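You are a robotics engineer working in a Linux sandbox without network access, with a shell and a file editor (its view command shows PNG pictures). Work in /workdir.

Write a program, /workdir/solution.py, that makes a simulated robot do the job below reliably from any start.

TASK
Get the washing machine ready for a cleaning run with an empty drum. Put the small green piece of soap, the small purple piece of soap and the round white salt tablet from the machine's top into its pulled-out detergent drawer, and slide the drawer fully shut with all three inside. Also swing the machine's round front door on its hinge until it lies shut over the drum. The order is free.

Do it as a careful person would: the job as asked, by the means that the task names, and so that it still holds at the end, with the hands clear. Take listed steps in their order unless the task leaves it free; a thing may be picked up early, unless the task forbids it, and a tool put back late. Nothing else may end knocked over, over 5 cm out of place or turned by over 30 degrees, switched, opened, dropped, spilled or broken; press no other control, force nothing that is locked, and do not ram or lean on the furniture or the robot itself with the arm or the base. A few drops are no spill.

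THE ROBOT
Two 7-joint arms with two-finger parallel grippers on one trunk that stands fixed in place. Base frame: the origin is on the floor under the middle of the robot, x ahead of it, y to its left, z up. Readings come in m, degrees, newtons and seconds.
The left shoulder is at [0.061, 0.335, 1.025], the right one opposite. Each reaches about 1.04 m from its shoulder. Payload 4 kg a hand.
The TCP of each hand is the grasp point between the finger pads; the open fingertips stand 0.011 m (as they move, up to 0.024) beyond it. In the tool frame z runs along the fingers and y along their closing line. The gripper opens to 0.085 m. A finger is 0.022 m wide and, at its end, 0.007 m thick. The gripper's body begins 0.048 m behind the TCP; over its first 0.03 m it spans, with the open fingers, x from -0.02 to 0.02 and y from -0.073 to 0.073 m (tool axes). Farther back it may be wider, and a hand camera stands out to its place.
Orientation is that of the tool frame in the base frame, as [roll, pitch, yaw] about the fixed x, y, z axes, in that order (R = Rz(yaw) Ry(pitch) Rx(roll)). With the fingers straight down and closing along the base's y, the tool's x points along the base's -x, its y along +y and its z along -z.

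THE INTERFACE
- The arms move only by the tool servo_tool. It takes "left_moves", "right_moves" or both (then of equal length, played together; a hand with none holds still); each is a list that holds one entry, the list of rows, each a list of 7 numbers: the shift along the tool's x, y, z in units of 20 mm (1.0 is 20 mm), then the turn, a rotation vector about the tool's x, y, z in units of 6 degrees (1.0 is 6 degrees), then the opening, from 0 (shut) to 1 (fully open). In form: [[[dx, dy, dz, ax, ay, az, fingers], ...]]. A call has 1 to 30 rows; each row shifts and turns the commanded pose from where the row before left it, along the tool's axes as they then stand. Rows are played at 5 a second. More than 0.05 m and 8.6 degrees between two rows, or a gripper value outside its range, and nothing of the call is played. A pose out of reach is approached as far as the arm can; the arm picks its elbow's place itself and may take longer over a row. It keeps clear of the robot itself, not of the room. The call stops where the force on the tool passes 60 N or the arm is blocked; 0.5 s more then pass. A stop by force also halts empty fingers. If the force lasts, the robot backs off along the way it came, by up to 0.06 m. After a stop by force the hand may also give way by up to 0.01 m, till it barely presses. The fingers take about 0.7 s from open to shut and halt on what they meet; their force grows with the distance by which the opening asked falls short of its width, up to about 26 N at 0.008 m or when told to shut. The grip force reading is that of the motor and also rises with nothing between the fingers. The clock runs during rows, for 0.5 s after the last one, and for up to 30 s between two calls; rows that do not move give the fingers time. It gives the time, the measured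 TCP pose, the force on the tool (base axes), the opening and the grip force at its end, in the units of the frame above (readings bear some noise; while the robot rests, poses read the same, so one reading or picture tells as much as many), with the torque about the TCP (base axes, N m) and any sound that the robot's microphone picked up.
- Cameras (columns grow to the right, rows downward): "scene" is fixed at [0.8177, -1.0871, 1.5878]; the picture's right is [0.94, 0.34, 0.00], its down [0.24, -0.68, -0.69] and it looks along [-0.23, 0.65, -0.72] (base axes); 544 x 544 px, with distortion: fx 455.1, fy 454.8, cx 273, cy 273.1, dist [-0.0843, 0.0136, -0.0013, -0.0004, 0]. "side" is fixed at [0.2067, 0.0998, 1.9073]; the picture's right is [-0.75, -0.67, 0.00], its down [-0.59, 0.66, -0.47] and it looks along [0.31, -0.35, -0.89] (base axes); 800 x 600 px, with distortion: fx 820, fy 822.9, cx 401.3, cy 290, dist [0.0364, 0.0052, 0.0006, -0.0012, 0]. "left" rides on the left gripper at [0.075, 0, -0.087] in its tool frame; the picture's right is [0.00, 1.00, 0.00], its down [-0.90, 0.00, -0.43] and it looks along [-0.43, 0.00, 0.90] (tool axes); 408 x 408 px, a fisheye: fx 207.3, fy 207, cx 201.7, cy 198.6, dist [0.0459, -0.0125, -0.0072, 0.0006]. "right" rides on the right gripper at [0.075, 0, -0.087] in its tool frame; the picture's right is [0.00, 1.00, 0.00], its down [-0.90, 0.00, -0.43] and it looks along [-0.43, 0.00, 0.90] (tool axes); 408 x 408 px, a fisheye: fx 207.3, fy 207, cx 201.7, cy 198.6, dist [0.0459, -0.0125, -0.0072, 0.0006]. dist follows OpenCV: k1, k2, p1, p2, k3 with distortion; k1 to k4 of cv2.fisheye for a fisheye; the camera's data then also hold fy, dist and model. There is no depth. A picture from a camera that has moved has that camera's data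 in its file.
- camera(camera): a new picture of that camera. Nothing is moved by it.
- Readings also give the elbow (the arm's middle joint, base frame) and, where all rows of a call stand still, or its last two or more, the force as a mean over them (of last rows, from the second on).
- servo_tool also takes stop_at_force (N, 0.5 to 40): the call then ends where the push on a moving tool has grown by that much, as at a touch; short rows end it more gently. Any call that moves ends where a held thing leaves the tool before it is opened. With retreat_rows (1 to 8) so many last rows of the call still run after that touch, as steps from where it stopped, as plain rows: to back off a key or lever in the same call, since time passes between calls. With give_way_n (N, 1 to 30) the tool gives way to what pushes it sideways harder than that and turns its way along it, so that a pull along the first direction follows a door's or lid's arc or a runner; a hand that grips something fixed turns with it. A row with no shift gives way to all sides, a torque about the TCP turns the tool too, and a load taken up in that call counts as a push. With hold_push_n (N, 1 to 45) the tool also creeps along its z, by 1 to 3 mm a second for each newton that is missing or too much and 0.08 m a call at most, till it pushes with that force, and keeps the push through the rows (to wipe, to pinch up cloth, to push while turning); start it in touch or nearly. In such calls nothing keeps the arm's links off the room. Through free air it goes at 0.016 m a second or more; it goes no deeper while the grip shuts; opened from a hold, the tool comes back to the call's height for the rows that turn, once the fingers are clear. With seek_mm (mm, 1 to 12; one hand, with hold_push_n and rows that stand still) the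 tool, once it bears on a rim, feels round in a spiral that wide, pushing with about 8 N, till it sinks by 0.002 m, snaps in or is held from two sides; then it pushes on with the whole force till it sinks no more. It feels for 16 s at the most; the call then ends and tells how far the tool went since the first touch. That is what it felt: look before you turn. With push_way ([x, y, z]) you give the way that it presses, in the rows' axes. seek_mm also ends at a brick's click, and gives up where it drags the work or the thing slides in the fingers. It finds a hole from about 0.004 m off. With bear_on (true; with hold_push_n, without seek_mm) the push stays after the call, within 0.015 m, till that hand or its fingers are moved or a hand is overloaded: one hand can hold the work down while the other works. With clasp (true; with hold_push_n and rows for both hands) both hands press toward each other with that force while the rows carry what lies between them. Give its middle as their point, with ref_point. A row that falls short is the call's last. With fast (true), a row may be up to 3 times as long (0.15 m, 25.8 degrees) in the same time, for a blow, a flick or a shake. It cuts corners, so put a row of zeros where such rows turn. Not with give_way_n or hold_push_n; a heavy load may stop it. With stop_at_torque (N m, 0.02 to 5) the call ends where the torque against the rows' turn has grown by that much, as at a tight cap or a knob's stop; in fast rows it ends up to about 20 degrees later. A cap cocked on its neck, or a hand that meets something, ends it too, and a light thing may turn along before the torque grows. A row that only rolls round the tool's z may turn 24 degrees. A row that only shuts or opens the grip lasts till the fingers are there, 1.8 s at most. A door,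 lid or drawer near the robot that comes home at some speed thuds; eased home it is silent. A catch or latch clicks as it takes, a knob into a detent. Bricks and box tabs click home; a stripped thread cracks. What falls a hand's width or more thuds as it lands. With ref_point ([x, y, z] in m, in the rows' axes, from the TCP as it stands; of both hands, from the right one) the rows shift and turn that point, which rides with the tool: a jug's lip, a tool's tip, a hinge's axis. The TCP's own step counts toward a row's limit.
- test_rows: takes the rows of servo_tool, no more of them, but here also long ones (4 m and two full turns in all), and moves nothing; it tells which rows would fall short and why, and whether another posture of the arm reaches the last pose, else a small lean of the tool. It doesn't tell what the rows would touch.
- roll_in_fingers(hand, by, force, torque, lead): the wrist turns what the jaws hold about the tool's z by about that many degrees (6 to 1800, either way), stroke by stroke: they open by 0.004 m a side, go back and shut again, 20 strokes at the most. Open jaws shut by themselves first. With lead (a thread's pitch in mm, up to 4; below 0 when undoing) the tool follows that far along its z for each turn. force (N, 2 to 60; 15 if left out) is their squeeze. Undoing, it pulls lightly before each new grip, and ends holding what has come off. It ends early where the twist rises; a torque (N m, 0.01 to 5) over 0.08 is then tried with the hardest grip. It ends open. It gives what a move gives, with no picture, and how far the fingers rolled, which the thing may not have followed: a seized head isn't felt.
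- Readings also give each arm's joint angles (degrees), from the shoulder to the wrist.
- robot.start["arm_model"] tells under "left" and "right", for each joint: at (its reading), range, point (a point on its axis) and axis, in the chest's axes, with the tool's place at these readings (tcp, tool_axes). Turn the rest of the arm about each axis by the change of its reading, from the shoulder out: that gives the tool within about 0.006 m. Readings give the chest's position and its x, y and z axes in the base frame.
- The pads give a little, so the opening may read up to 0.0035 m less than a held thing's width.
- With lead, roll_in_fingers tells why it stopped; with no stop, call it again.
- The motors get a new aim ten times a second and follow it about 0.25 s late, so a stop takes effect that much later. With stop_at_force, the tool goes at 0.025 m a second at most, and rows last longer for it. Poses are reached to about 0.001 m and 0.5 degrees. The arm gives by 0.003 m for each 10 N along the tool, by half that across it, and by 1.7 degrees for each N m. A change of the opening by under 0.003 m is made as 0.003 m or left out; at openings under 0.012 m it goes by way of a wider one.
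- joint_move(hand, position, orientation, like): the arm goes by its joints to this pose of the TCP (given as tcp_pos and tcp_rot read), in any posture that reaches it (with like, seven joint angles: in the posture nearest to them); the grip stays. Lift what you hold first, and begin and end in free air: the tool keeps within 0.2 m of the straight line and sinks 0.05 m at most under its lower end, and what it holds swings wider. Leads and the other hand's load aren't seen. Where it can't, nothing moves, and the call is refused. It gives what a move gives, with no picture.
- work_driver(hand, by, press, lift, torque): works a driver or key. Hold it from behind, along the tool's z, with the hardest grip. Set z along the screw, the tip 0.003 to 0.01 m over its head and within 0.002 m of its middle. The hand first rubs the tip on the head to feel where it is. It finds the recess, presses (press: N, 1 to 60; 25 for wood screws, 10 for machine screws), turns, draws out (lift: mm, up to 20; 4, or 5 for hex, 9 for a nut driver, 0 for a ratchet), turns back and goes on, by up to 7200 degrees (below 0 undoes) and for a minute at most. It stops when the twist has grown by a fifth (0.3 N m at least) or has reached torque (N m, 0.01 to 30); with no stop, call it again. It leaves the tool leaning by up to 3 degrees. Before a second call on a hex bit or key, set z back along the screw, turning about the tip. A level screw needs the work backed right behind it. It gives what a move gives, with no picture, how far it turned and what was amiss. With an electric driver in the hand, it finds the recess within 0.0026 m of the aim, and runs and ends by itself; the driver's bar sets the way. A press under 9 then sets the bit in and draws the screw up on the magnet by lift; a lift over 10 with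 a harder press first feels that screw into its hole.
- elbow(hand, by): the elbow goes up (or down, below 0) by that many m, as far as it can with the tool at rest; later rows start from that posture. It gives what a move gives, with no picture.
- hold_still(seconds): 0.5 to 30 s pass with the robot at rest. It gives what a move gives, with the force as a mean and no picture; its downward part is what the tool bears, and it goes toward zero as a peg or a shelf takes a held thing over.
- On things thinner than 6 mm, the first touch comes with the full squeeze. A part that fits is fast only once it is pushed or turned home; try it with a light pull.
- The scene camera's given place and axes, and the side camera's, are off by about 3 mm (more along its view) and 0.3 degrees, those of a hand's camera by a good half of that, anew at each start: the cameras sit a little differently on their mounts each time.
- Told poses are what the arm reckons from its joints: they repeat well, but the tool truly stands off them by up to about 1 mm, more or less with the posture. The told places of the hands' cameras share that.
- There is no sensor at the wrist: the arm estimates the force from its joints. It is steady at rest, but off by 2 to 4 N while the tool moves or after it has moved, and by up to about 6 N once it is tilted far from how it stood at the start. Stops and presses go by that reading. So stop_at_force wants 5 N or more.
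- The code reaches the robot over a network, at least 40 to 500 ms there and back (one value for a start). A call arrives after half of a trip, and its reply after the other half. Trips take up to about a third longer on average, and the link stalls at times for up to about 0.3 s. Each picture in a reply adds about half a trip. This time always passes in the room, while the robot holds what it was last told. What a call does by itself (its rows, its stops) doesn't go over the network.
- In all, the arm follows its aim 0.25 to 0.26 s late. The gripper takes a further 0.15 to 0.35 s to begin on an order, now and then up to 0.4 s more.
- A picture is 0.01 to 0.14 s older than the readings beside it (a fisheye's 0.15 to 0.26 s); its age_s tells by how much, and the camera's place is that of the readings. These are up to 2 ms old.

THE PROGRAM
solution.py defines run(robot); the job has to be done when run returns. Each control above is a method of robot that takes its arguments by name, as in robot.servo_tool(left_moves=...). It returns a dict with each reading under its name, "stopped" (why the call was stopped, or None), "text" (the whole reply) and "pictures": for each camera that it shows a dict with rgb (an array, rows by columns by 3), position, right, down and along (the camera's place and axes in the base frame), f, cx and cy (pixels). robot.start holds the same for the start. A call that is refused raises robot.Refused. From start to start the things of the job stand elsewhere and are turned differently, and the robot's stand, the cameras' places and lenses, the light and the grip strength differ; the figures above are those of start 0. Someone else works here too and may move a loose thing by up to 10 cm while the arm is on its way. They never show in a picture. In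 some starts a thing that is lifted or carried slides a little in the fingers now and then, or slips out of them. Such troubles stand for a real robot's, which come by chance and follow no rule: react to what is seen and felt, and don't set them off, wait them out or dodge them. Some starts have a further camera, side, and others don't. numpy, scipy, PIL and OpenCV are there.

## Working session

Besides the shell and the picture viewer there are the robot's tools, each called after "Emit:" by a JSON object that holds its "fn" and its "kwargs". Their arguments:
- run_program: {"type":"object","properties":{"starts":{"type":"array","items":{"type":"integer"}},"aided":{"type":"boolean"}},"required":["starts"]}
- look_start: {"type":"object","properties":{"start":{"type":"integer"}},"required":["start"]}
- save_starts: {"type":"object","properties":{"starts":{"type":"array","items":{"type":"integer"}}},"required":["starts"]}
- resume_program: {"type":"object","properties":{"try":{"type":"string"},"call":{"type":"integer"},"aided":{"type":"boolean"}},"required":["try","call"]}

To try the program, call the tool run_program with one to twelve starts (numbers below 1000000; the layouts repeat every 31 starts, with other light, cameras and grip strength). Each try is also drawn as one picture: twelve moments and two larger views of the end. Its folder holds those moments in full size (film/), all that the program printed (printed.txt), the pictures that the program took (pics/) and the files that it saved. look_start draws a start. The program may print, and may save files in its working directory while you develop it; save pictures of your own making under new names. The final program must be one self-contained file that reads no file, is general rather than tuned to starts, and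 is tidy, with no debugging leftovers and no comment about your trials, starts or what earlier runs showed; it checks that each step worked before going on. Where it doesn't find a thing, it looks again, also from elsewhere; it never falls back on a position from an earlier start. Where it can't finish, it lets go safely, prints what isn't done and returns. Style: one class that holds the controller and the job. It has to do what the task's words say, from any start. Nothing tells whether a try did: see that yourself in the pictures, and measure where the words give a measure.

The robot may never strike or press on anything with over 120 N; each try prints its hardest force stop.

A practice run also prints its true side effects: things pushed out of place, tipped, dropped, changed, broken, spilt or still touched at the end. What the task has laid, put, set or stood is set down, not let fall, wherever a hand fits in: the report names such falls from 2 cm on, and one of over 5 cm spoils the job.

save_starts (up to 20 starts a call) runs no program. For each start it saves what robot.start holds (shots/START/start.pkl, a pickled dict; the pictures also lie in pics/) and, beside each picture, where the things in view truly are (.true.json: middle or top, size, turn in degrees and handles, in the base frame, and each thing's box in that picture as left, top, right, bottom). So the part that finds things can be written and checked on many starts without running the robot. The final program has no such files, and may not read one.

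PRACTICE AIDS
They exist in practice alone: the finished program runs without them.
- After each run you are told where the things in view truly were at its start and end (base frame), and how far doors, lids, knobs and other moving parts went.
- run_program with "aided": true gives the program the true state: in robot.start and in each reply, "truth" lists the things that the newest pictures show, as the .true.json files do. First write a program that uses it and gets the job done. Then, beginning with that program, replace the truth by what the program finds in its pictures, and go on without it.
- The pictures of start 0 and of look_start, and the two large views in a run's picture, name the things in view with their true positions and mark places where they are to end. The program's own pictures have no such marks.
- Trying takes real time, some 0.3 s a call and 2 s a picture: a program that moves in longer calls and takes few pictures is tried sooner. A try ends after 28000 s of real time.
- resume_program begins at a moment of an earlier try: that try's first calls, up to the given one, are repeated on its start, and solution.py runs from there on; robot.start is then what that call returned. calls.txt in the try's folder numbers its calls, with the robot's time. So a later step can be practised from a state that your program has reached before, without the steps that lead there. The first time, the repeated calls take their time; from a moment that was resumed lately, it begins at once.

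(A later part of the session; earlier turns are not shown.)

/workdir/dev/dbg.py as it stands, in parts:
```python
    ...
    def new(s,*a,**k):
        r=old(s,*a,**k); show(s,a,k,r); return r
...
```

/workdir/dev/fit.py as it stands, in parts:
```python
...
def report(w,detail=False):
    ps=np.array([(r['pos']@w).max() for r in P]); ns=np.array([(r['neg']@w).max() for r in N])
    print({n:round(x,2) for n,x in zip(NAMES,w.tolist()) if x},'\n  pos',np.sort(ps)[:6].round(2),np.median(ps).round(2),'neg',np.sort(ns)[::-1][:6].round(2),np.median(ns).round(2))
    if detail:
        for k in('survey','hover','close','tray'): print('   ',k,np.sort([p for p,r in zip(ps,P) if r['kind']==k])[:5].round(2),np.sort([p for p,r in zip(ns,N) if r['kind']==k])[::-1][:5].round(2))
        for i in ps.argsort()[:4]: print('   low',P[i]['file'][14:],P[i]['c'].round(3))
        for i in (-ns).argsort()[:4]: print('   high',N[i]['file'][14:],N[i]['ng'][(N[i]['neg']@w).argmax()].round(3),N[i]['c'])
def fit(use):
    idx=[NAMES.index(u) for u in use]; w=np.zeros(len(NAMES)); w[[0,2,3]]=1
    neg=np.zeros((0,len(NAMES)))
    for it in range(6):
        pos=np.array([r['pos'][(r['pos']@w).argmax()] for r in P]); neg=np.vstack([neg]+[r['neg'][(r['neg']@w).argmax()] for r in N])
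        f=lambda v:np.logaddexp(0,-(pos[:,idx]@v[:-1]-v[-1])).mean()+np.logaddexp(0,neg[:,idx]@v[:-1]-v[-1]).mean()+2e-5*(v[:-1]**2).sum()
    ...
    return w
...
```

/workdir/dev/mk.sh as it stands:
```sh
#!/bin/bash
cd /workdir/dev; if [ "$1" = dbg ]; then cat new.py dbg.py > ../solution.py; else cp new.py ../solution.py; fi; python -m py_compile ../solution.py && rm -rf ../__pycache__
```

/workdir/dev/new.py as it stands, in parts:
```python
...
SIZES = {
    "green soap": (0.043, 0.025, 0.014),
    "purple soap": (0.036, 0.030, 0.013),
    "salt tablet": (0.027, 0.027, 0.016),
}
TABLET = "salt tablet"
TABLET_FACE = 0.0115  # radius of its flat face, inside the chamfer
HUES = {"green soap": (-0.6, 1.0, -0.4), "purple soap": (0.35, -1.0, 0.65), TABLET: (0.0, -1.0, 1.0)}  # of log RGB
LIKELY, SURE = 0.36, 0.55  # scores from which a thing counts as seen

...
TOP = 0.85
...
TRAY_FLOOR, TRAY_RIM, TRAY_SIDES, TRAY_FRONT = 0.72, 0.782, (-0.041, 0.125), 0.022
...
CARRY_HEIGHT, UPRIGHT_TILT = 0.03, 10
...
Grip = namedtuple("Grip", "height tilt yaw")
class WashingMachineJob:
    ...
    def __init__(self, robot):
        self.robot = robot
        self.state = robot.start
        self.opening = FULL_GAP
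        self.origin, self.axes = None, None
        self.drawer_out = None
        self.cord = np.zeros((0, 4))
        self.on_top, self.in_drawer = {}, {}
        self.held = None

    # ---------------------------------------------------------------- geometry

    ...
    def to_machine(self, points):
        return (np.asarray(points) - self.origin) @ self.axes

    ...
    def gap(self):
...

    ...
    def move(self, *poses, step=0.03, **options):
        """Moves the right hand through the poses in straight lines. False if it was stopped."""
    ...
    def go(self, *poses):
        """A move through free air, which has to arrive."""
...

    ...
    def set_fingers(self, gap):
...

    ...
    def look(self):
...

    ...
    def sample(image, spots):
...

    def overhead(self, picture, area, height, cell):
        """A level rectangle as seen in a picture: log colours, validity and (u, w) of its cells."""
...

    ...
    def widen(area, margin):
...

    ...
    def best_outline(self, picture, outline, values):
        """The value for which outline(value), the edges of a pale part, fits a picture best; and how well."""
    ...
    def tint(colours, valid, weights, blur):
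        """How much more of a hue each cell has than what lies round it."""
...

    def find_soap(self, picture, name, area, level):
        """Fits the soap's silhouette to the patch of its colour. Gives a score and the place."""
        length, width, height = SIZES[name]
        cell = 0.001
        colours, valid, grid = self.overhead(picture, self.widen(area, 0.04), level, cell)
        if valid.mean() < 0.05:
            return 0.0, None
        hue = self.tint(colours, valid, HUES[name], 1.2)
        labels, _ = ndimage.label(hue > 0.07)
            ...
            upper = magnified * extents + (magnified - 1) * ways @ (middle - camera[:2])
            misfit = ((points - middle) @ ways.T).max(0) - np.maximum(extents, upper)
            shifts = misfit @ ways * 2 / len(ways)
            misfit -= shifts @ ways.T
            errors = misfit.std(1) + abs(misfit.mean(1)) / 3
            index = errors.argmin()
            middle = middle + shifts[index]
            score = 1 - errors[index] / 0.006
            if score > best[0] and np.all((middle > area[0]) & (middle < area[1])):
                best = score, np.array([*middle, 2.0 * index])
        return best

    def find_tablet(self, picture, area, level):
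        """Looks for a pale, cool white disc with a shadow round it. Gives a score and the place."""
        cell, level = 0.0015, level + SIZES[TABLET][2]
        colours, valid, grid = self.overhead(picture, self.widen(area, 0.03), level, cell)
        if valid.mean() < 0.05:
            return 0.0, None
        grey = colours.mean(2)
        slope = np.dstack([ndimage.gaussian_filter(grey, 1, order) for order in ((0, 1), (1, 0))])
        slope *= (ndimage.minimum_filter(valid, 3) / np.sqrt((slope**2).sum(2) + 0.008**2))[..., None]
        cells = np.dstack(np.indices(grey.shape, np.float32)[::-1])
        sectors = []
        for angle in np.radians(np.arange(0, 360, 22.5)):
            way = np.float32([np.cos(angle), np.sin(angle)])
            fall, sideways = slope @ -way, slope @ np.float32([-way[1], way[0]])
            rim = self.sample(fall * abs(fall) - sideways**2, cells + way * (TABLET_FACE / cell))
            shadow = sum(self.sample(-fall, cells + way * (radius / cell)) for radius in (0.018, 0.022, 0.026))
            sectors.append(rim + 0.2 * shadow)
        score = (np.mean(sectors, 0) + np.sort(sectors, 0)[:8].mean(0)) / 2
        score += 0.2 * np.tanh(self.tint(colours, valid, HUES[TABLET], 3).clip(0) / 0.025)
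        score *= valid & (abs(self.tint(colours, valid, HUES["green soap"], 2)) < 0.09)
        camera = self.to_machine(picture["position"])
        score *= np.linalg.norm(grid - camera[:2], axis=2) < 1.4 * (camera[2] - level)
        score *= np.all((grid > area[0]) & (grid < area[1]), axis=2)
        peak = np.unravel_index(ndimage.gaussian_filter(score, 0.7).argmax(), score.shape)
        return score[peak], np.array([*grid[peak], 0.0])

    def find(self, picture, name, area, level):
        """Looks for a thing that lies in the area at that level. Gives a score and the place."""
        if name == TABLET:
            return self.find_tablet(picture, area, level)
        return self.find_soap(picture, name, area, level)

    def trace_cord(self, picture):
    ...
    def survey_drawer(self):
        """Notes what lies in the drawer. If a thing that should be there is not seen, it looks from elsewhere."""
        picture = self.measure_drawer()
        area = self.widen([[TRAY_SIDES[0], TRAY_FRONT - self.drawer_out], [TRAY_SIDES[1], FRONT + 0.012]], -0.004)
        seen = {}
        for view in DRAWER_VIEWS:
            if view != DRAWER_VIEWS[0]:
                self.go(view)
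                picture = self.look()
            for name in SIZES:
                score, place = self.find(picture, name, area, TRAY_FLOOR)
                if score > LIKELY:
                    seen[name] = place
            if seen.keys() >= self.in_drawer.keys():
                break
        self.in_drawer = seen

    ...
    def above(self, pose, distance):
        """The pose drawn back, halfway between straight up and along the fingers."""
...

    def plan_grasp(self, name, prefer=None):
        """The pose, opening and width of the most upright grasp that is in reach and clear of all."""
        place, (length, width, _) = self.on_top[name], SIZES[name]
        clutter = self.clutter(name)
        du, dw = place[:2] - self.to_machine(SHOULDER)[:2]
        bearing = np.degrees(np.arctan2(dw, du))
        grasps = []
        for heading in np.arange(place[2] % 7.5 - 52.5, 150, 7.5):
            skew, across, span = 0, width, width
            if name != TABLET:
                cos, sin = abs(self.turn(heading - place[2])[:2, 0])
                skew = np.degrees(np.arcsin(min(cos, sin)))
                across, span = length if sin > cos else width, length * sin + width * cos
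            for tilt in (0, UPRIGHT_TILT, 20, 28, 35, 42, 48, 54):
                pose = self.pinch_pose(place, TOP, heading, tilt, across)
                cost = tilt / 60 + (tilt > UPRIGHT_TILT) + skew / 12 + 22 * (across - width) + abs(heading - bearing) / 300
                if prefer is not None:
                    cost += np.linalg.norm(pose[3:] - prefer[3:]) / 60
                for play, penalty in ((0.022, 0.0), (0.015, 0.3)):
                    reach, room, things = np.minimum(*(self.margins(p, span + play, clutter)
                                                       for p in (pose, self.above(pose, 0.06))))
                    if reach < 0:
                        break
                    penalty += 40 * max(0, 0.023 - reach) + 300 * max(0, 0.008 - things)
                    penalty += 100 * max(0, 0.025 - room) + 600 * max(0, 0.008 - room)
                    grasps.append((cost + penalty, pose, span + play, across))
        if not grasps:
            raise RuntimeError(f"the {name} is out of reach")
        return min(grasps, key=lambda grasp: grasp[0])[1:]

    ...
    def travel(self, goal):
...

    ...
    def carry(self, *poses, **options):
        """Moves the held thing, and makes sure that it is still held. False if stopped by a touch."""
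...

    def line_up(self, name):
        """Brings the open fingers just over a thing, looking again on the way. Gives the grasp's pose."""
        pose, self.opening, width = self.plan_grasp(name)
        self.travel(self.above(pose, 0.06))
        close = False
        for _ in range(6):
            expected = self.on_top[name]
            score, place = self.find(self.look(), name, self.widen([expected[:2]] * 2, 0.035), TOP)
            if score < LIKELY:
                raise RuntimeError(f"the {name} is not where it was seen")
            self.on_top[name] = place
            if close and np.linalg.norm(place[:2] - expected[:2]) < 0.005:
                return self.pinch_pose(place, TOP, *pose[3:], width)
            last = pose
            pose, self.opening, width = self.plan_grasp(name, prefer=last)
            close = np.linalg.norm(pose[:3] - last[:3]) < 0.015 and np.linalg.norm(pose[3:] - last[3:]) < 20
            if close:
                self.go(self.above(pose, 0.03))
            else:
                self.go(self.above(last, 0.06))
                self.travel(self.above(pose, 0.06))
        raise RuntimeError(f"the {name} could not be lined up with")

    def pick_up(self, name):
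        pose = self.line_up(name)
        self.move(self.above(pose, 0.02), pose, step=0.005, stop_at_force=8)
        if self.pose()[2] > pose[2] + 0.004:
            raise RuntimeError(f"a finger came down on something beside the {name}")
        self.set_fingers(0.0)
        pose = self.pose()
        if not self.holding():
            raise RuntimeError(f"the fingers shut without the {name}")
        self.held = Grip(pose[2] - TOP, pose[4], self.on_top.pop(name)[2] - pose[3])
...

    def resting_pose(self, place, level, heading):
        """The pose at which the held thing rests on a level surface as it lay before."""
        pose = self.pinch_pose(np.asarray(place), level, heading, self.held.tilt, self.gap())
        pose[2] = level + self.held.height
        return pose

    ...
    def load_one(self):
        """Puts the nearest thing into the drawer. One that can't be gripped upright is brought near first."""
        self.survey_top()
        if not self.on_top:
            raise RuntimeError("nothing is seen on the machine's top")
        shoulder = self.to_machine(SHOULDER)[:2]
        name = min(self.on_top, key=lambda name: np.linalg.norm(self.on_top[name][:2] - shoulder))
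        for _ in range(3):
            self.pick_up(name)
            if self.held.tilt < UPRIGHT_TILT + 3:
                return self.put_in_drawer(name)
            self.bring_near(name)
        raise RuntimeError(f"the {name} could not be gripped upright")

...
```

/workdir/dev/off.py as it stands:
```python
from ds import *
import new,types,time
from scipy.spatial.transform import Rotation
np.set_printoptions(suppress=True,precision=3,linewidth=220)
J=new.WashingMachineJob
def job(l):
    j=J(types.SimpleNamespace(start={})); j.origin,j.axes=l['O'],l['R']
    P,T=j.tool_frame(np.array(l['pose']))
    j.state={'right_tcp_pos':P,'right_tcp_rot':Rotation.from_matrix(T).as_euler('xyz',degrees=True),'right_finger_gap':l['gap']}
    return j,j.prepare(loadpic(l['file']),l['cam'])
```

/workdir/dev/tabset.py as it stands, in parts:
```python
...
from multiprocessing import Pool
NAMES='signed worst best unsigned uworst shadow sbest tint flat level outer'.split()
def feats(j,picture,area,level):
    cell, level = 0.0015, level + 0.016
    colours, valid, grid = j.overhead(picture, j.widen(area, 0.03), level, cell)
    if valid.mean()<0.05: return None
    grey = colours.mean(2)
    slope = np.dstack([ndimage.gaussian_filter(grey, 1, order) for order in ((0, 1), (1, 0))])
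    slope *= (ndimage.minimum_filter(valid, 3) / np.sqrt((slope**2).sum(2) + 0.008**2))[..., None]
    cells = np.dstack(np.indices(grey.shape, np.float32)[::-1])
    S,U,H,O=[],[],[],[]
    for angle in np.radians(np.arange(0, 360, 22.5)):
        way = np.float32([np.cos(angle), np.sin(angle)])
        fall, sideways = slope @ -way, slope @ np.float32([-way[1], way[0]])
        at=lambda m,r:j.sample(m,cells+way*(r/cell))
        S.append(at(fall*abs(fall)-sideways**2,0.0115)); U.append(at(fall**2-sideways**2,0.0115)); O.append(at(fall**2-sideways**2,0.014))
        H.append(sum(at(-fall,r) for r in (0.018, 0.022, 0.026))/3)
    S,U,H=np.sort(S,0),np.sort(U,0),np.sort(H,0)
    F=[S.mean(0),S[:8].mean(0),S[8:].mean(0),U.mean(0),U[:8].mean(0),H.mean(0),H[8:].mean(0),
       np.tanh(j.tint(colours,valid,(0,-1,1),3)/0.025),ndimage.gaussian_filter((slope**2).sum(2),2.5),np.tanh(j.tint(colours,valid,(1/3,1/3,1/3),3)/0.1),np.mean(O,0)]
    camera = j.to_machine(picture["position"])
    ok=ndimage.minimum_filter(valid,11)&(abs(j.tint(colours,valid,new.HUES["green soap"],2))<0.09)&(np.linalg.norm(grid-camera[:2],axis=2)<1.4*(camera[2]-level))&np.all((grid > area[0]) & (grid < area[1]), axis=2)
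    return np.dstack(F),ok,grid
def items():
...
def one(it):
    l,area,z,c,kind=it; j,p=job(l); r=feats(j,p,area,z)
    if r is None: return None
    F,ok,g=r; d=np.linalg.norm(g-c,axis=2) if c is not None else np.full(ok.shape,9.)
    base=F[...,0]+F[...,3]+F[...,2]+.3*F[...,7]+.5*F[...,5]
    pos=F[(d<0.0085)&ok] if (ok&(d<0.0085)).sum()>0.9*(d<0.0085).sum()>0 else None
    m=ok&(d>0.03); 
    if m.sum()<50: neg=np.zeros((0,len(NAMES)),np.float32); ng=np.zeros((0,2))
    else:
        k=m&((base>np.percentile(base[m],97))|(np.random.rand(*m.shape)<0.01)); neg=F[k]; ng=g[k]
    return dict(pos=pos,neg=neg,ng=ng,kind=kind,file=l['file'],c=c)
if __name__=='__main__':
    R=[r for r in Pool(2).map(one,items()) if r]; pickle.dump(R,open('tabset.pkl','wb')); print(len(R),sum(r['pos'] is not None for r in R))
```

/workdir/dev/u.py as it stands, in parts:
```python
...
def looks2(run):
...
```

```bash
cd /workdir/dev; python - <<'E'
s=open('tabset.py').read()
s=s.replace("level outer'","level outer arc harc both dark tang'")
s=s.replace("    S,U,H=np.sort","    arc=lambda A,n:ndimage.uniform_filter1d(np.array(A),n,0,mode='wrap')\n    X=[arc(S,9).max(0),arc(H,9).max(0),arc(np.add(S,H),9).max(0),arc(D,7).max(0),np.mean(T,0)]\n    S,U,H=np.sort")
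s=s.replace("S,U,H,O=[],[],[],[]","S,U,H,O,D,T=[],[],[],[],[],[]; sm=ndimage.gaussian_filter(grey,1.5)")
s=s.replace("        H.append(","        D.append(np.tanh((np.minimum(sm,at(sm,0.034))-at(sm,0.017))/0.08)*at(valid.astype(np.float32),0.034)); T.append(at(sideways**2,0.018)+at(sideways**2,0.024))\n        H.append(")
s=s.replace("np.mean(O,0)]","np.mean(O,0)]+X")
s=s.replace("return dict(pos=pos,","return dict(pos=pos,pd=d[(d<0.0085)&ok],pg=g[(d<0.0085)&ok],")
open('tabset.py','w').write(s)
s=open('fit.py').read()
s=s.replace("    if detail:","    print('  hover err',np.percentile([r['pd'][(r['pos']@w).argmax()]*1000 for r in P if r['kind']=='hover'],[50,90,100]).round(1),'sep',(np.sort(ps)[:10].mean()-np.sort(ns)[-10:].mean()).round(3)/np.round(np.median(ps)-np.median(ns),3))\n    if detail:")
s=s[:s.index("if __name__")]+'''if __name__=='__main__':
    w=np.zeros(len(NAMES)); w[[0,1,5,7]]=.5,.5,.6,.2; report(w)
    report(fit(NAMES),True)
    for use in('both unsigned tint flat','both unsigned tint flat dark','both unsigned tint flat dark tang','both unsigned tint dark tang','both unsigned shadow tint dark','both unsigned tint tang'): report(fit(use.split()))
'''
open('fit.py','w').write(s)
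E
python tabset.py; python fit.py
```

```text
237 125
{'signed': 0.5, 'worst': 0.5, 'shadow': 0.6, 'tint': 0.2} 
  pos [0.03 0.12 0.29 0.3  0.3  0.33] 0.98 neg [0.64 0.64 0.6  0.59 0.56 0.56] 0.3
  hover err [3.  6.1 7.8] sep -0.41654571843251087
{'signed': 0.03, 'worst': -0.02, 'best': 0.09, 'unsigned': 0.11, 'uworst': 0.18, 'shadow': 0.05, 'sbest': -0.01, 'tint': 0.06, 'flat': -0.06, 'level': 0.02, 'outer': -0.07, 'arc': -0.19, 'harc': 0.24, 'both': 0.12, 'dark': 0.11, 'tang': 0.05} 
  pos [0.4  0.41 0.42 0.43 0.43 0.44] 0.58 neg [0.4  0.4  0.39 0.38 0.38 0.38] 0.31
  hover err [3.  5.  6.4] sep 0.19413919413919412
    survey [0.42 0.44 0.44 0.45 0.45] [0.4  0.4  0.38 0.38 0.37]
    hover [0.54 0.55 0.57 0.59 0.6 ] [0.39 0.38 0.36 0.36 0.36]
    close [0.4  0.41 0.43 0.43 0.45] [0.34 0.34 0.33 0.33 0.32]
    tray [0.46 0.46 0.47 0.47 0.47] [0.31 0.3  0.3  0.28 0.27]
   low 010_start91/pics/029_right.png [0.054 0.059]
   low 010_start127/pics/029_right.png [-0.056  0.19 ]
   low 010_start96/pics/007_right.png [-0.056  0.19 ]
   low 008_start58/pics/164_right.png [0.058 0.123]
   high 005_start11/pics/011_right.png [0.494 0.041] [0.102 0.232]
   high 010_start77/pics/011_right.png [-0.059  0.532] [-0.048  0.117]
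   high 005_start12/pics/012_right.png [0.2   0.052] [0.229 0.154]
   high 005_start19/pics/012_right.png [0.191 0.536] [-0.005  0.187]
{'unsigned': 0.22, 'tint': 0.06, 'flat': 0.02, 'both': 0.24} 
  pos [0.35 0.35 0.35 0.36 0.4  0.4 ] 0.54 neg [0.43 0.42 0.41 0.41 0.41 0.41] 0.33
  hover err [3.6 5.3 7.8] sep -0.11330049261083742
{'unsigned': 0.27, 'tint': 0.06, 'flat': 0.01, 'both': 0.15, 'dark': 0.11} 
  pos [0.35 0.37 0.37 0.38 0.4  0.41] 0.55 neg [0.42 0.42 0.41 0.41 0.41 0.4 ] 0.33
  hover err [3.5 6.1 7.8] sep -0.03587443946188341
{'unsigned': 0.22, 'tint': 0.06, 'flat': 0.0, 'both': 0.17, 'dark': 0.09, 'tang': 0.02} 
  pos [0.36 0.37 0.37 0.37 0.39 0.41] 0.54 neg [0.43 0.41 0.41 0.41 0.4  0.4 ] 0.33
  hover err [3.5 5.3 7.8] sep -0.042654028436018954
{'unsigned': 0.22, 'tint': 0.06, 'both': 0.17, 'dark': 0.09, 'tang': 0.02} 
  pos [0.35 0.37 0.37 0.37 0.39 0.41] 0.54 neg [0.43 0.41 0.41 0.41 0.4  0.4 ] 0.33
  hover err [3.5 5.3 7.8] sep -0.043062200956937795
{'unsigned': 0.34, 'shadow': 0.17, 'tint': 0.06, 'both': 0.04, 'dark': 0.17} 
  pos [0.37 0.38 0.39 0.4  0.41 0.42] 0.56 neg [0.43 0.43 0.42 0.41 0.4  0.4 ] 0.32
  hover err [3.  6.1 7.8] sep 0.004149377593360996
{'unsigned': 0.2, 'tint': 0.06, 'both': 0.23, 'tang': 0.03} 
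  pos [0.35 0.36 0.36 0.37 0.38 0.4 ] 0.53 neg [0.42 0.42 0.41 0.41 0.4  0.4 ] 0.33
  hover err [3.6 5.3 7.8] sep -0.10050251256281406
```

```bash
cd /workdir/dev; cat > fit2.py <<'E'
from fit import *
import itertools
def sep(w):
    ps=np.array([(r['pos']@w).max() for r in P]); ns=np.array([(r['neg']@w).max() for r in N])
    return (np.sort(ps)[:10].mean()-np.sort(ns)[-10:].mean())/(np.median(ps)-np.median(ns))
use=['tint']
for k in range(6):
    c=[(sep(w),n,w) for n in NAMES if n not in use for w in [fit(use+[n])]]
    s,n,w=max(c,key=lambda x:x[0]); use.append(n); print(round(s,3),{n:round(x,2) for n,x in zip(NAMES,w.tolist()) if x},flush=True)
for u in('uworst signed harc dark tint','uworst harc dark tint flat','unsigned harc dark tint','uworst unsigned harc dark tint outer'): report(fit(u.split()))
E
time python fit2.py
```

```text
6.61 {'tint': 0.03, 'level': 0.48}
2.919 {'tint': 0.06, 'flat': 0.4, 'level': 0.23}
2.054 {'tint': -0.17, 'flat': 1.44, 'level': -0.17, 'tang': -0.45}
-0.186 {'tint': 0.01, 'flat': -0.07, 'level': 0.08, 'harc': 0.65, 'tang': -0.03}
-0.0 {'tint': 0.01, 'flat': -0.17, 'level': 0.05, 'harc': 0.51, 'dark': 0.21, 'tang': -0.02}
0.17 {'unsigned': 0.3, 'tint': 0.05, 'flat': -0.06, 'level': 0.02, 'harc': 0.29, 'dark': 0.15, 'tang': 0.01}
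{'signed': 0.01, 'uworst': 0.29, 'tint': 0.07, 'harc': 0.31, 'dark': 0.23} 
  pos [0.38 0.39 0.39 0.41 0.43 0.44] 0.6 neg [0.41 0.4  0.4  0.4  0.4  0.4 ] 0.3
  hover err [3.  6.3 7.8] sep 0.08445945945945947
{'uworst': 0.31, 'tint': 0.07, 'flat': -0.08, 'harc': 0.37, 'dark': 0.25} 
  pos [0.37 0.39 0.41 0.42 0.43 0.44] 0.63 neg [0.4  0.39 0.39 0.39 0.39 0.39] 0.29
  hover err [3.  5.5 7.8] sep 0.11607142857142856
{'unsigned': 0.33, 'tint': 0.04, 'harc': 0.18, 'dark': 0.17} 
  pos [0.4  0.4  0.4  0.41 0.42 0.42] 0.53 neg [0.41 0.41 0.41 0.41 0.39 0.39] 0.32
  hover err [3.  6.1 7.8] sep 0.08095238095238096
{'unsigned': 0.2, 'uworst': 0.19, 'tint': 0.06, 'outer': -0.13, 'harc': 0.22, 'dark': 0.22} 
  pos [0.4  0.42 0.42 0.42 0.42 0.43] 0.56 neg [0.41 0.4  0.39 0.38 0.38 0.38] 0.3
  hover err [3.6 5.  7.8] sep 0.16205533596837945
real	0m10.548s
user	0m10.652s
sys	0m0.056s
```

```bash
cd /workdir/dev; python - <<'E'
s=open('new.py').read()
a=s.index('    def find_tablet(self'); b=s.index('    def find(self')
s=s[:a]+'''    def find_tablet(self, picture, area, level):
        """Looks for a cool white disc with a shadow on one side or more. Gives a score and the place."""
        cell, level = 0.0015, level + SIZES[TABLET][2]
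        colours, valid, grid = self.overhead(picture, self.widen(area, 0.036), level, cell)
        if valid.mean() < 0.05:
            return 0.0, None
        grey = ndimage.gaussian_filter(colours.mean(2), 1.5)
        slope = np.dstack([ndimage.gaussian_filter(colours.mean(2), 1, order) for order in ((0, 1), (1, 0))])
        slope *= (ndimage.minimum_filter(valid, 3) / np.sqrt((slope**2).sum(2) + 0.008**2))[..., None]
        cells = np.dstack(np.indices(grey.shape, np.float32)[::-1])
        rims, shadows = [], []
        for angle in np.radians(np.arange(0, 360, 22.5)):
            way = np.float32([np.cos(angle), np.sin(angle)])
            face, foot, near, middle, far, beyond = (cells + way * (radius / cell) for radius in TABLET_RINGS)
            rise = slope @ way
            edge = rise**2 - (slope @ np.float32([-way[1], way[0]])) ** 2
            rims.append(self.sample(edge, face) - 0.3 * self.sample(edge, foot))
            depth = (np.minimum(grey, self.sample(grey, beyond)) - self.sample(grey, near)) / 0.08
            fading = sum(self.sample(rise, ring) for ring in (near, middle, far)) / 3
            shadows.append(np.tanh(depth) * self.sample(np.float32(valid), beyond) + fading)
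        rim = np.mean(rims, 0) + np.sort(rims, 0)[:8].mean(0)
        shadow = ndimage.uniform_filter1d(shadows, 8, 0, mode="wrap").max(0)
        whiteness = np.tanh(self.tint(colours, valid, HUES[TABLET], 3) / 0.025)
        score = 0.4 * rim + 0.45 * shadow + 0.12 * whiteness - 0.4
        camera = self.to_machine(picture["position"])
        score *= self.admissible(TABLET, grid, area) & ndimage.minimum_filter(valid, 11)
        score *= abs(self.tint(colours, valid, HUES["green soap"], 2)) < 0.09
        score *= np.linalg.norm(grid - camera[:2], axis=2) < 1.4 * (camera[2] - level)
        peak = np.unravel_index(ndimage.gaussian_filter(score, 0.7).argmax(), score.shape)
        return score[peak], np.array([*grid[peak], 0.0])

'''+s[b:]
s=s.replace('TABLET_FACE = 0.0115  # radius of its flat face, inside the chamfer','TABLET_RINGS = (0.0115, 0.014, 0.0175, 0.022, 0.026, 0.034)  # radii: its face, its foot, its shadow and beyond')
s=s.replace('if score > best[0] and np.all((middle > area[0]) & (middle < area[1])):','if score > best[0] and self.admissible(name, middle, area):')
s=s.replace('''    def find_soap(self''','''    def admissible(self, name, points, area):
        """Which points lie in the area, and not where the thing has been looked for in vain."""
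        inside = np.all((points > area[0]) & (points < area[1]), axis=-1)
        for place in self.ruled_out[name]:
            inside &= np.linalg.norm(points - place, axis=-1) > 0.015
        return inside

    def find_soap(self''')
s=s.replace('''        self.held = None

    # ---''','''        self.ruled_out = {name: [] for name in SIZES}
        self.held = None

    # ---''',1)
s=s.replace('''            if score < LIKELY:
                raise RuntimeError(f"the {name} is not where it was seen")''','''            if score < (STILL_THERE if close else CONFIRMED):
                if not close:
                    self.ruled_out[name].append(expected[:2])
                raise RuntimeError(f"the {name} is not where it was seen")''')
s=s.replace('''            raise RuntimeError("nothing is seen on the machine's top")''','''            self.ruled_out = {name: [] for name in SIZES}
            raise RuntimeError("nothing is seen on the machine's top")''')
s=s.replace('LIKELY, SURE = 0.36, 0.55  # scores from which a thing counts as seen','''
# Scores of a find: in the hand's shade, worth a closer look, from close by, with no need for more views.
STILL_THERE, LIKELY, CONFIRMED, SURE = 0.25, 0.33, 0.45, 0.55''')
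open('new.py','w').write(s)
E
cat > t9.py <<'E'
from tabset import *
def one(it):
    l,area,z,c,kind=it; j,p=job(l)
    if kind in('hover','close'): area=j.widen([c]*2,0.035)
    s,pl=j.find_tablet(p,area,z); e=np.linalg.norm(pl[:2]-c)*1000 if c is not None and pl is not None else 999
    neg=0
    if c is not None: j.ruled_out[new.TABLET]=[c+d for d in((0,0),(.01,0),(-.01,0),(0,.01),(0,-.01))]
    neg=j.find_tablet(p,area,z)[0]
    return kind,float(s),e,float(neg),l['file'].split('/')[3]
R=Pool(2).map(one,items())
for k in('survey','hover','close','tray'):
    v=[r for r in R if r[0]==k]; g=[r for r in v if r[2]<12]
    print(k,len(v),len(g),'true',np.sort([r[1] for r in g])[:6].round(2),np.median([r[1] for r in g]).round(2),'err',np.percentile([r[2] for r in g],[50,90,100]),'neg',np.sort([r[3] for r in v])[::-1][:6].round(2))
for run in sorted(set(r[4] for r in R)):
    if run[:3] in('010','009'): print(run,' '.join('%.2f%s'%(r[1],'' if r[2]<12 else 'x') for r in R if r[4]==run))
E
python t9.py
```

```text
survey 120 56 true [0.41 0.43 0.44 0.44 0.48 0.49] 0.74 err [ 3.815  7.663 11.917] neg [0.52 0.47 0.46 0.45 0.44 0.4 ]
hover 29 29 true [0.63 0.64 0.75 0.76 0.78 0.8 ] 0.88 err [3.536 5.479 7.632] neg [0.21 0.17 0.17 0.14 0.14 0.13]
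close 15 15 true [0.38 0.39 0.41 0.43 0.45 0.45] 0.47 err [2.693 4.086 5.852] neg [0.22 0.19 0.16 0.15 0.14 0.13]
tray 52 30 true [0.42 0.43 0.44 0.47 0.47 0.5 ] 0.62 err [2.225 3.846 6.51 ] neg [0.35 0.32 0.31 0.28 0.26 0.24]
009_start46 0.56 0.37x 0.29x 0.63 0.19x 0.80 0.45 0.54 0.22x 0.22x 0.64 0.17x 0.53 0.24x 0.20x 0.61 0.17x 0.44 0.28x 0.19x 0.68
010_start108 0.44 0.18x 0.19x 0.78 0.16x 0.87 0.49
010_start127 0.68 0.21x 0.18x 0.73 0.22x 0.64 0.39
010_start53 0.60 0.31x 0.18x 0.90 0.16x 0.88 0.64
010_start54 0.80 0.33x 0.98 0.86x 0.98 1.03 0.84
010_start60 0.73 0.22x 0.20x 0.84 0.13x 0.83 0.47
010_start64 0.41 0.31x 0.20x 0.85 0.13x 0.84 0.46
010_start68 0.63 0.81 0.17x 0.17x 0.15x 1.14 0.84
010_start70 0.66x 0.78 0.21x 0.75x 0.16x 1.15 0.95
010_start77 0.49 0.46x 0.24x 0.65 0.16x 0.76 0.65
010_start84 0.61 0.15x 0.18x 0.81 0.31x 0.81 0.54
010_start91 0.70 0.24x 0.16x 0.90 0.16x 0.75 0.41
010_start96 0.43 0.28x 0.19x 0.57 0.15x 0.63 0.43
```

```bash
cd /workdir/dev; cat > t10.py <<'E'
from u import *
import sys
for r in sorted(glob.glob('/workdir/runs/00[789]*')):
    o=[]; 
    for l in looks2(r):
        if l['tag']=='measure_drawer' and len(o)<9:
            j,p=job(l); out=j.best_outline(p,j.drawer_outline,np.arange(-0.004,0.22,0.001))[0]
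            if out<0.1: continue
            area=j.widen([[new.TRAY_SIDES[0], new.TRAY_FRONT - out], [new.TRAY_SIDES[1], new.FRONT + 0.012]], -0.004)
            s,pl=j.find_tablet(p,area,0.72); o.append('%.2f(%.2f,%.2f)'%(s,*pl[:2]))
    print(r[-7:],' '.join(o))
E
python t10.py
```

```text
start43 0.24(-0.02,-0.13) 0.74(0.09,-0.06) 0.77(0.09,-0.06)
start44 0.22(0.11,-0.10) 0.75(0.09,-0.06) 0.70(0.09,-0.06) 0.78(0.09,-0.06) 0.76(0.09,-0.06)
start45 0.30(0.10,-0.10) 0.82(0.09,-0.06) 0.74(0.09,-0.06) 0.68(0.09,-0.06) 0.72(0.09,-0.06)
start58 0.27(-0.02,-0.12) 0.24(-0.03,-0.13) 0.22(0.11,-0.09) 0.84(0.04,-0.06) 0.82(0.04,-0.06)
start62 0.28(-0.02,-0.10) 0.71(0.09,-0.07) 0.67(0.09,-0.06) 0.75(0.09,-0.06) 0.74(0.09,-0.07)
start46 0.32(-0.02,-0.10) 0.24(-0.03,-0.12) 0.26(0.10,-0.09) 0.29(-0.02,-0.10) 0.38(-0.02,-0.10) 0.31(-0.02,-0.10) 0.32(-0.03,-0.12) 0.37(-0.03,-0.12) 0.29(-0.02,-0.10)
start66 0.27(-0.02,-0.10) 0.81(0.09,-0.06) 0.75(0.09,-0.06) 0.79(0.09,-0.06) 0.74(0.09,-0.06) 0.69(0.09,-0.06) 0.66(0.09,-0.06)
start89 0.18(-0.02,-0.10) 0.26(-0.02,-0.13) 0.31(0.10,-0.09) 0.82(0.04,-0.06) 0.82(0.04,-0.06)
start93 0.37(-0.02,-0.12) 0.72(0.09,-0.06) 0.79(0.09,-0.06) 0.60(0.09,-0.06) 0.71(0.09,-0.06) 0.77(0.09,-0.06) 0.70(0.09,-0.06) 0.77(0.09,-0.06)
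```

```bash
cd /workdir/dev; python - <<'E'
s=open('new.py').read()
s=s.replace("rims.append(self.sample(edge, face) - 0.3 * self.sample(edge, foot))","rims.append(self.sample(edge - 0.3 * rise * abs(rise), face) - 0.3 * self.sample(edge, foot))")
s=s.replace("0.12 * whiteness - 0.4","0.12 * whiteness - 0.45")
s=s.replace('''                if score > LIKELY:
                    seen[name] = place''','''                if score > (CONFIRMED if name in self.in_drawer else SURE):
                    seen[name] = place''')
open('new.py','w').write(s)
E
python t9.py; python t10.py
```

```text
survey 120 56 true [0.4  0.41 0.43 0.43 0.45 0.46] 0.87 err [ 3.393  7.067 11.496] neg [0.55 0.51 0.51 0.44 0.44 0.43]
hover 29 29 true [0.6  0.63 0.88 0.9  0.92 0.94] 1.04 err [3.536 5.589 7.632] neg [0.18 0.17 0.16 0.15 0.13 0.11]
close 15 15 true [0.31 0.34 0.36 0.41 0.42 0.42] 0.48 err [3.536 4.123 6.519] neg [0.23 0.2  0.17 0.13 0.11 0.1 ]
tray 52 30 true [0.4  0.42 0.5  0.58 0.6  0.61] 0.74 err [2.471 3.846 4.428] neg [0.26 0.2  0.17 0.16 0.15 0.15]
009_start46 0.47 0.34x 0.18x 0.65 0.17x 0.90 0.41 0.53 0.25x 0.16x 0.55 0.08x 0.46 0.24x 0.16x 0.53 0.13x 0.43 0.23x 0.24x 0.58
010_start108 0.43 0.17x 0.13x 0.90 0.12x 1.02 0.48
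010_start127 0.76 0.25x 0.15x 0.87 0.21x 0.60 0.31
010_start53 0.72 0.23x 0.09x 1.08 -0.00x 1.04 0.65
010_start54 0.96 0.25x 1.15 0.95x 1.14 1.20 1.00
010_start60 0.87 0.26x 0.19x 0.99 0.13x 0.97 0.56
010_start64 0.40 0.31x 0.21x 1.00 0.08x 0.99 0.42
010_start68 0.73 0.96 0.17x 0.15x 0.14x 1.32 1.01
010_start70 0.65x 0.94 0.19x 0.80x 0.12x 1.33 1.13
010_start77 0.52 0.51x 0.16x 0.75 0.17x 0.94 0.66
010_start84 0.73 0.12x 0.18x 0.95 0.28x 0.97 0.55
010_start91 0.83 0.22x 0.16x 1.06 0.15x 0.88 0.46
010_start96 0.45 0.28x 0.19x 0.65 0.06x 0.63 0.34
start43 0.16(-0.02,-0.13) 0.92(0.09,-0.06) 0.96(0.09,-0.06)
start44 0.18(0.11,-0.10) 0.92(0.09,-0.06) 0.87(0.09,-0.06) 0.95(0.09,-0.06) 0.94(0.09,-0.06)
start45 0.26(0.10,-0.10) 1.00(0.09,-0.06) 0.91(0.09,-0.06) 0.84(0.09,-0.06) 0.90(0.09,-0.06)
start58 0.20(-0.02,-0.13) 0.16(-0.03,-0.13) 0.23(0.11,-0.09) 1.01(0.04,-0.06) 1.00(0.04,-0.06)
start62 0.24(-0.02,-0.10) 0.88(0.09,-0.07) 0.84(0.09,-0.06) 0.93(0.09,-0.06) 0.92(0.09,-0.07)
start46 0.27(-0.02,-0.10) 0.13(-0.03,-0.12) 0.28(0.10,-0.09) 0.28(0.10,-0.09) 0.32(-0.02,-0.10) 0.27(-0.02,-0.10) 0.24(0.10,-0.10) 0.27(-0.03,-0.12) 0.25(-0.02,-0.10)
start66 0.21(-0.02,-0.10) 0.98(0.09,-0.06) 0.92(0.09,-0.06) 0.97(0.09,-0.06) 0.91(0.09,-0.06) 0.86(0.09,-0.06) 0.82(0.09,-0.06)
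start89 0.14(-0.02,-0.10) 0.26(0.10,-0.09) 0.31(0.10,-0.09) 1.00(0.04,-0.06) 1.00(0.04,-0.06)
start93 0.23(-0.02,-0.12) 0.89(0.09,-0.06) 0.96(0.09,-0.06) 0.75(0.09,-0.06) 0.87(0.09,-0.06) 0.94(0.09,-0.06) 0.87(0.09,-0.06) 0.95(0.09,-0.06)
```

```bash
cd /workdir/dev; python - <<'E'
s=open('new.py').read()
a=s.index('    def line_up(self'); b=s.index('    def resting_pose')
s=s[:a]+'''    def line_up(self, name):
        """Brings the open fingers over a thing and looks at it from there. Gives the grasp's pose."""
        pose, self.opening = self.plan_grasp(name)
        for _ in range(4):
            self.travel(self.above(pose, 0.06))
            expected = self.on_top[name][:2]
            score, place = self.find(self.look(), name, self.widen([expected, expected], 0.035), TOP)
            if score < CONFIRMED:
                self.ruled_out[name].append(expected)
                raise RuntimeError(f"the {name} is not where it was seen")
            self.on_top[name], last = place, pose
            pose, self.opening = self.plan_grasp(name, prefer=last)
            if np.linalg.norm(pose[:3] - last[:3]) < 0.012 and np.linalg.norm(pose[3:] - last[3:]) < 20:
                return pose
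        raise RuntimeError(f"the {name} could not be lined up with")

    def pick_up(self, name):
        pose = self.line_up(name)
        self.go(self.above(pose, 0.035))
        self.move(pose, step=0.005, stop_at_force=8)
        if self.pose()[2] > pose[2] + 0.004:
            raise RuntimeError(f"a finger came down on something beside the {name}")
        opening = self.opening
        self.set_fingers(0.0)
        if self.gap() < SIZES[name][1] - 0.004:
            self.set_fingers(opening)
            raise RuntimeError(f"the fingers did not get hold of the {name}")
        pose = self.pose()
        self.held = Grip(pose[2] - TOP, pose[4], self.on_top.pop(name)[2] - pose[3])
        self.carry(pose + [0, 0, CARRY_HEIGHT, 0, 0])

'''+s[b:]
s=s.replace('grasps.append((cost + penalty, pose, span + play, across))','grasps.append((cost + penalty, pose, span + play))')
s=s.replace('"""The pose, opening and width of the most upright','"""The pose and opening of the most upright')
s=s.replace('''# Scores of a find: in the hand's shade, worth a closer look, from close by, with no need for more views.
STILL_THERE, LIKELY, CONFIRMED, SURE = 0.25, 0.33, 0.45, 0.55''','''# Scores of a find: worth a closer look; enough where the thing is expected; enough anywhere.
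LIKELY, CONFIRMED, SURE = 0.33, 0.42, 0.55''')
open('new.py','w').write(s)
E
cat > sm.py <<'E'
import sys,re,glob
# one-line summaries of debug runs
for r in sorted(glob.glob('/workdir/runs/'+sys.argv[1]+'*')):
    T=open(r+'/trace.txt').read()
    g=lambda p:re.findall(p,T)
    print(r.split('/')[-1],'looks',len(g(r'LOOK')),'low',g(r'lowered (\S+)'),'\n   drawer',[tuple(x.split()) for x in g(r'drawer_outline \[(.*?)\]')][::-1][:2],'door',g(r'door_outline \[(.*?)\]'),g(r'heard: (\w+)'))
E
./mk.sh dbg
```

```text
(no output)
```

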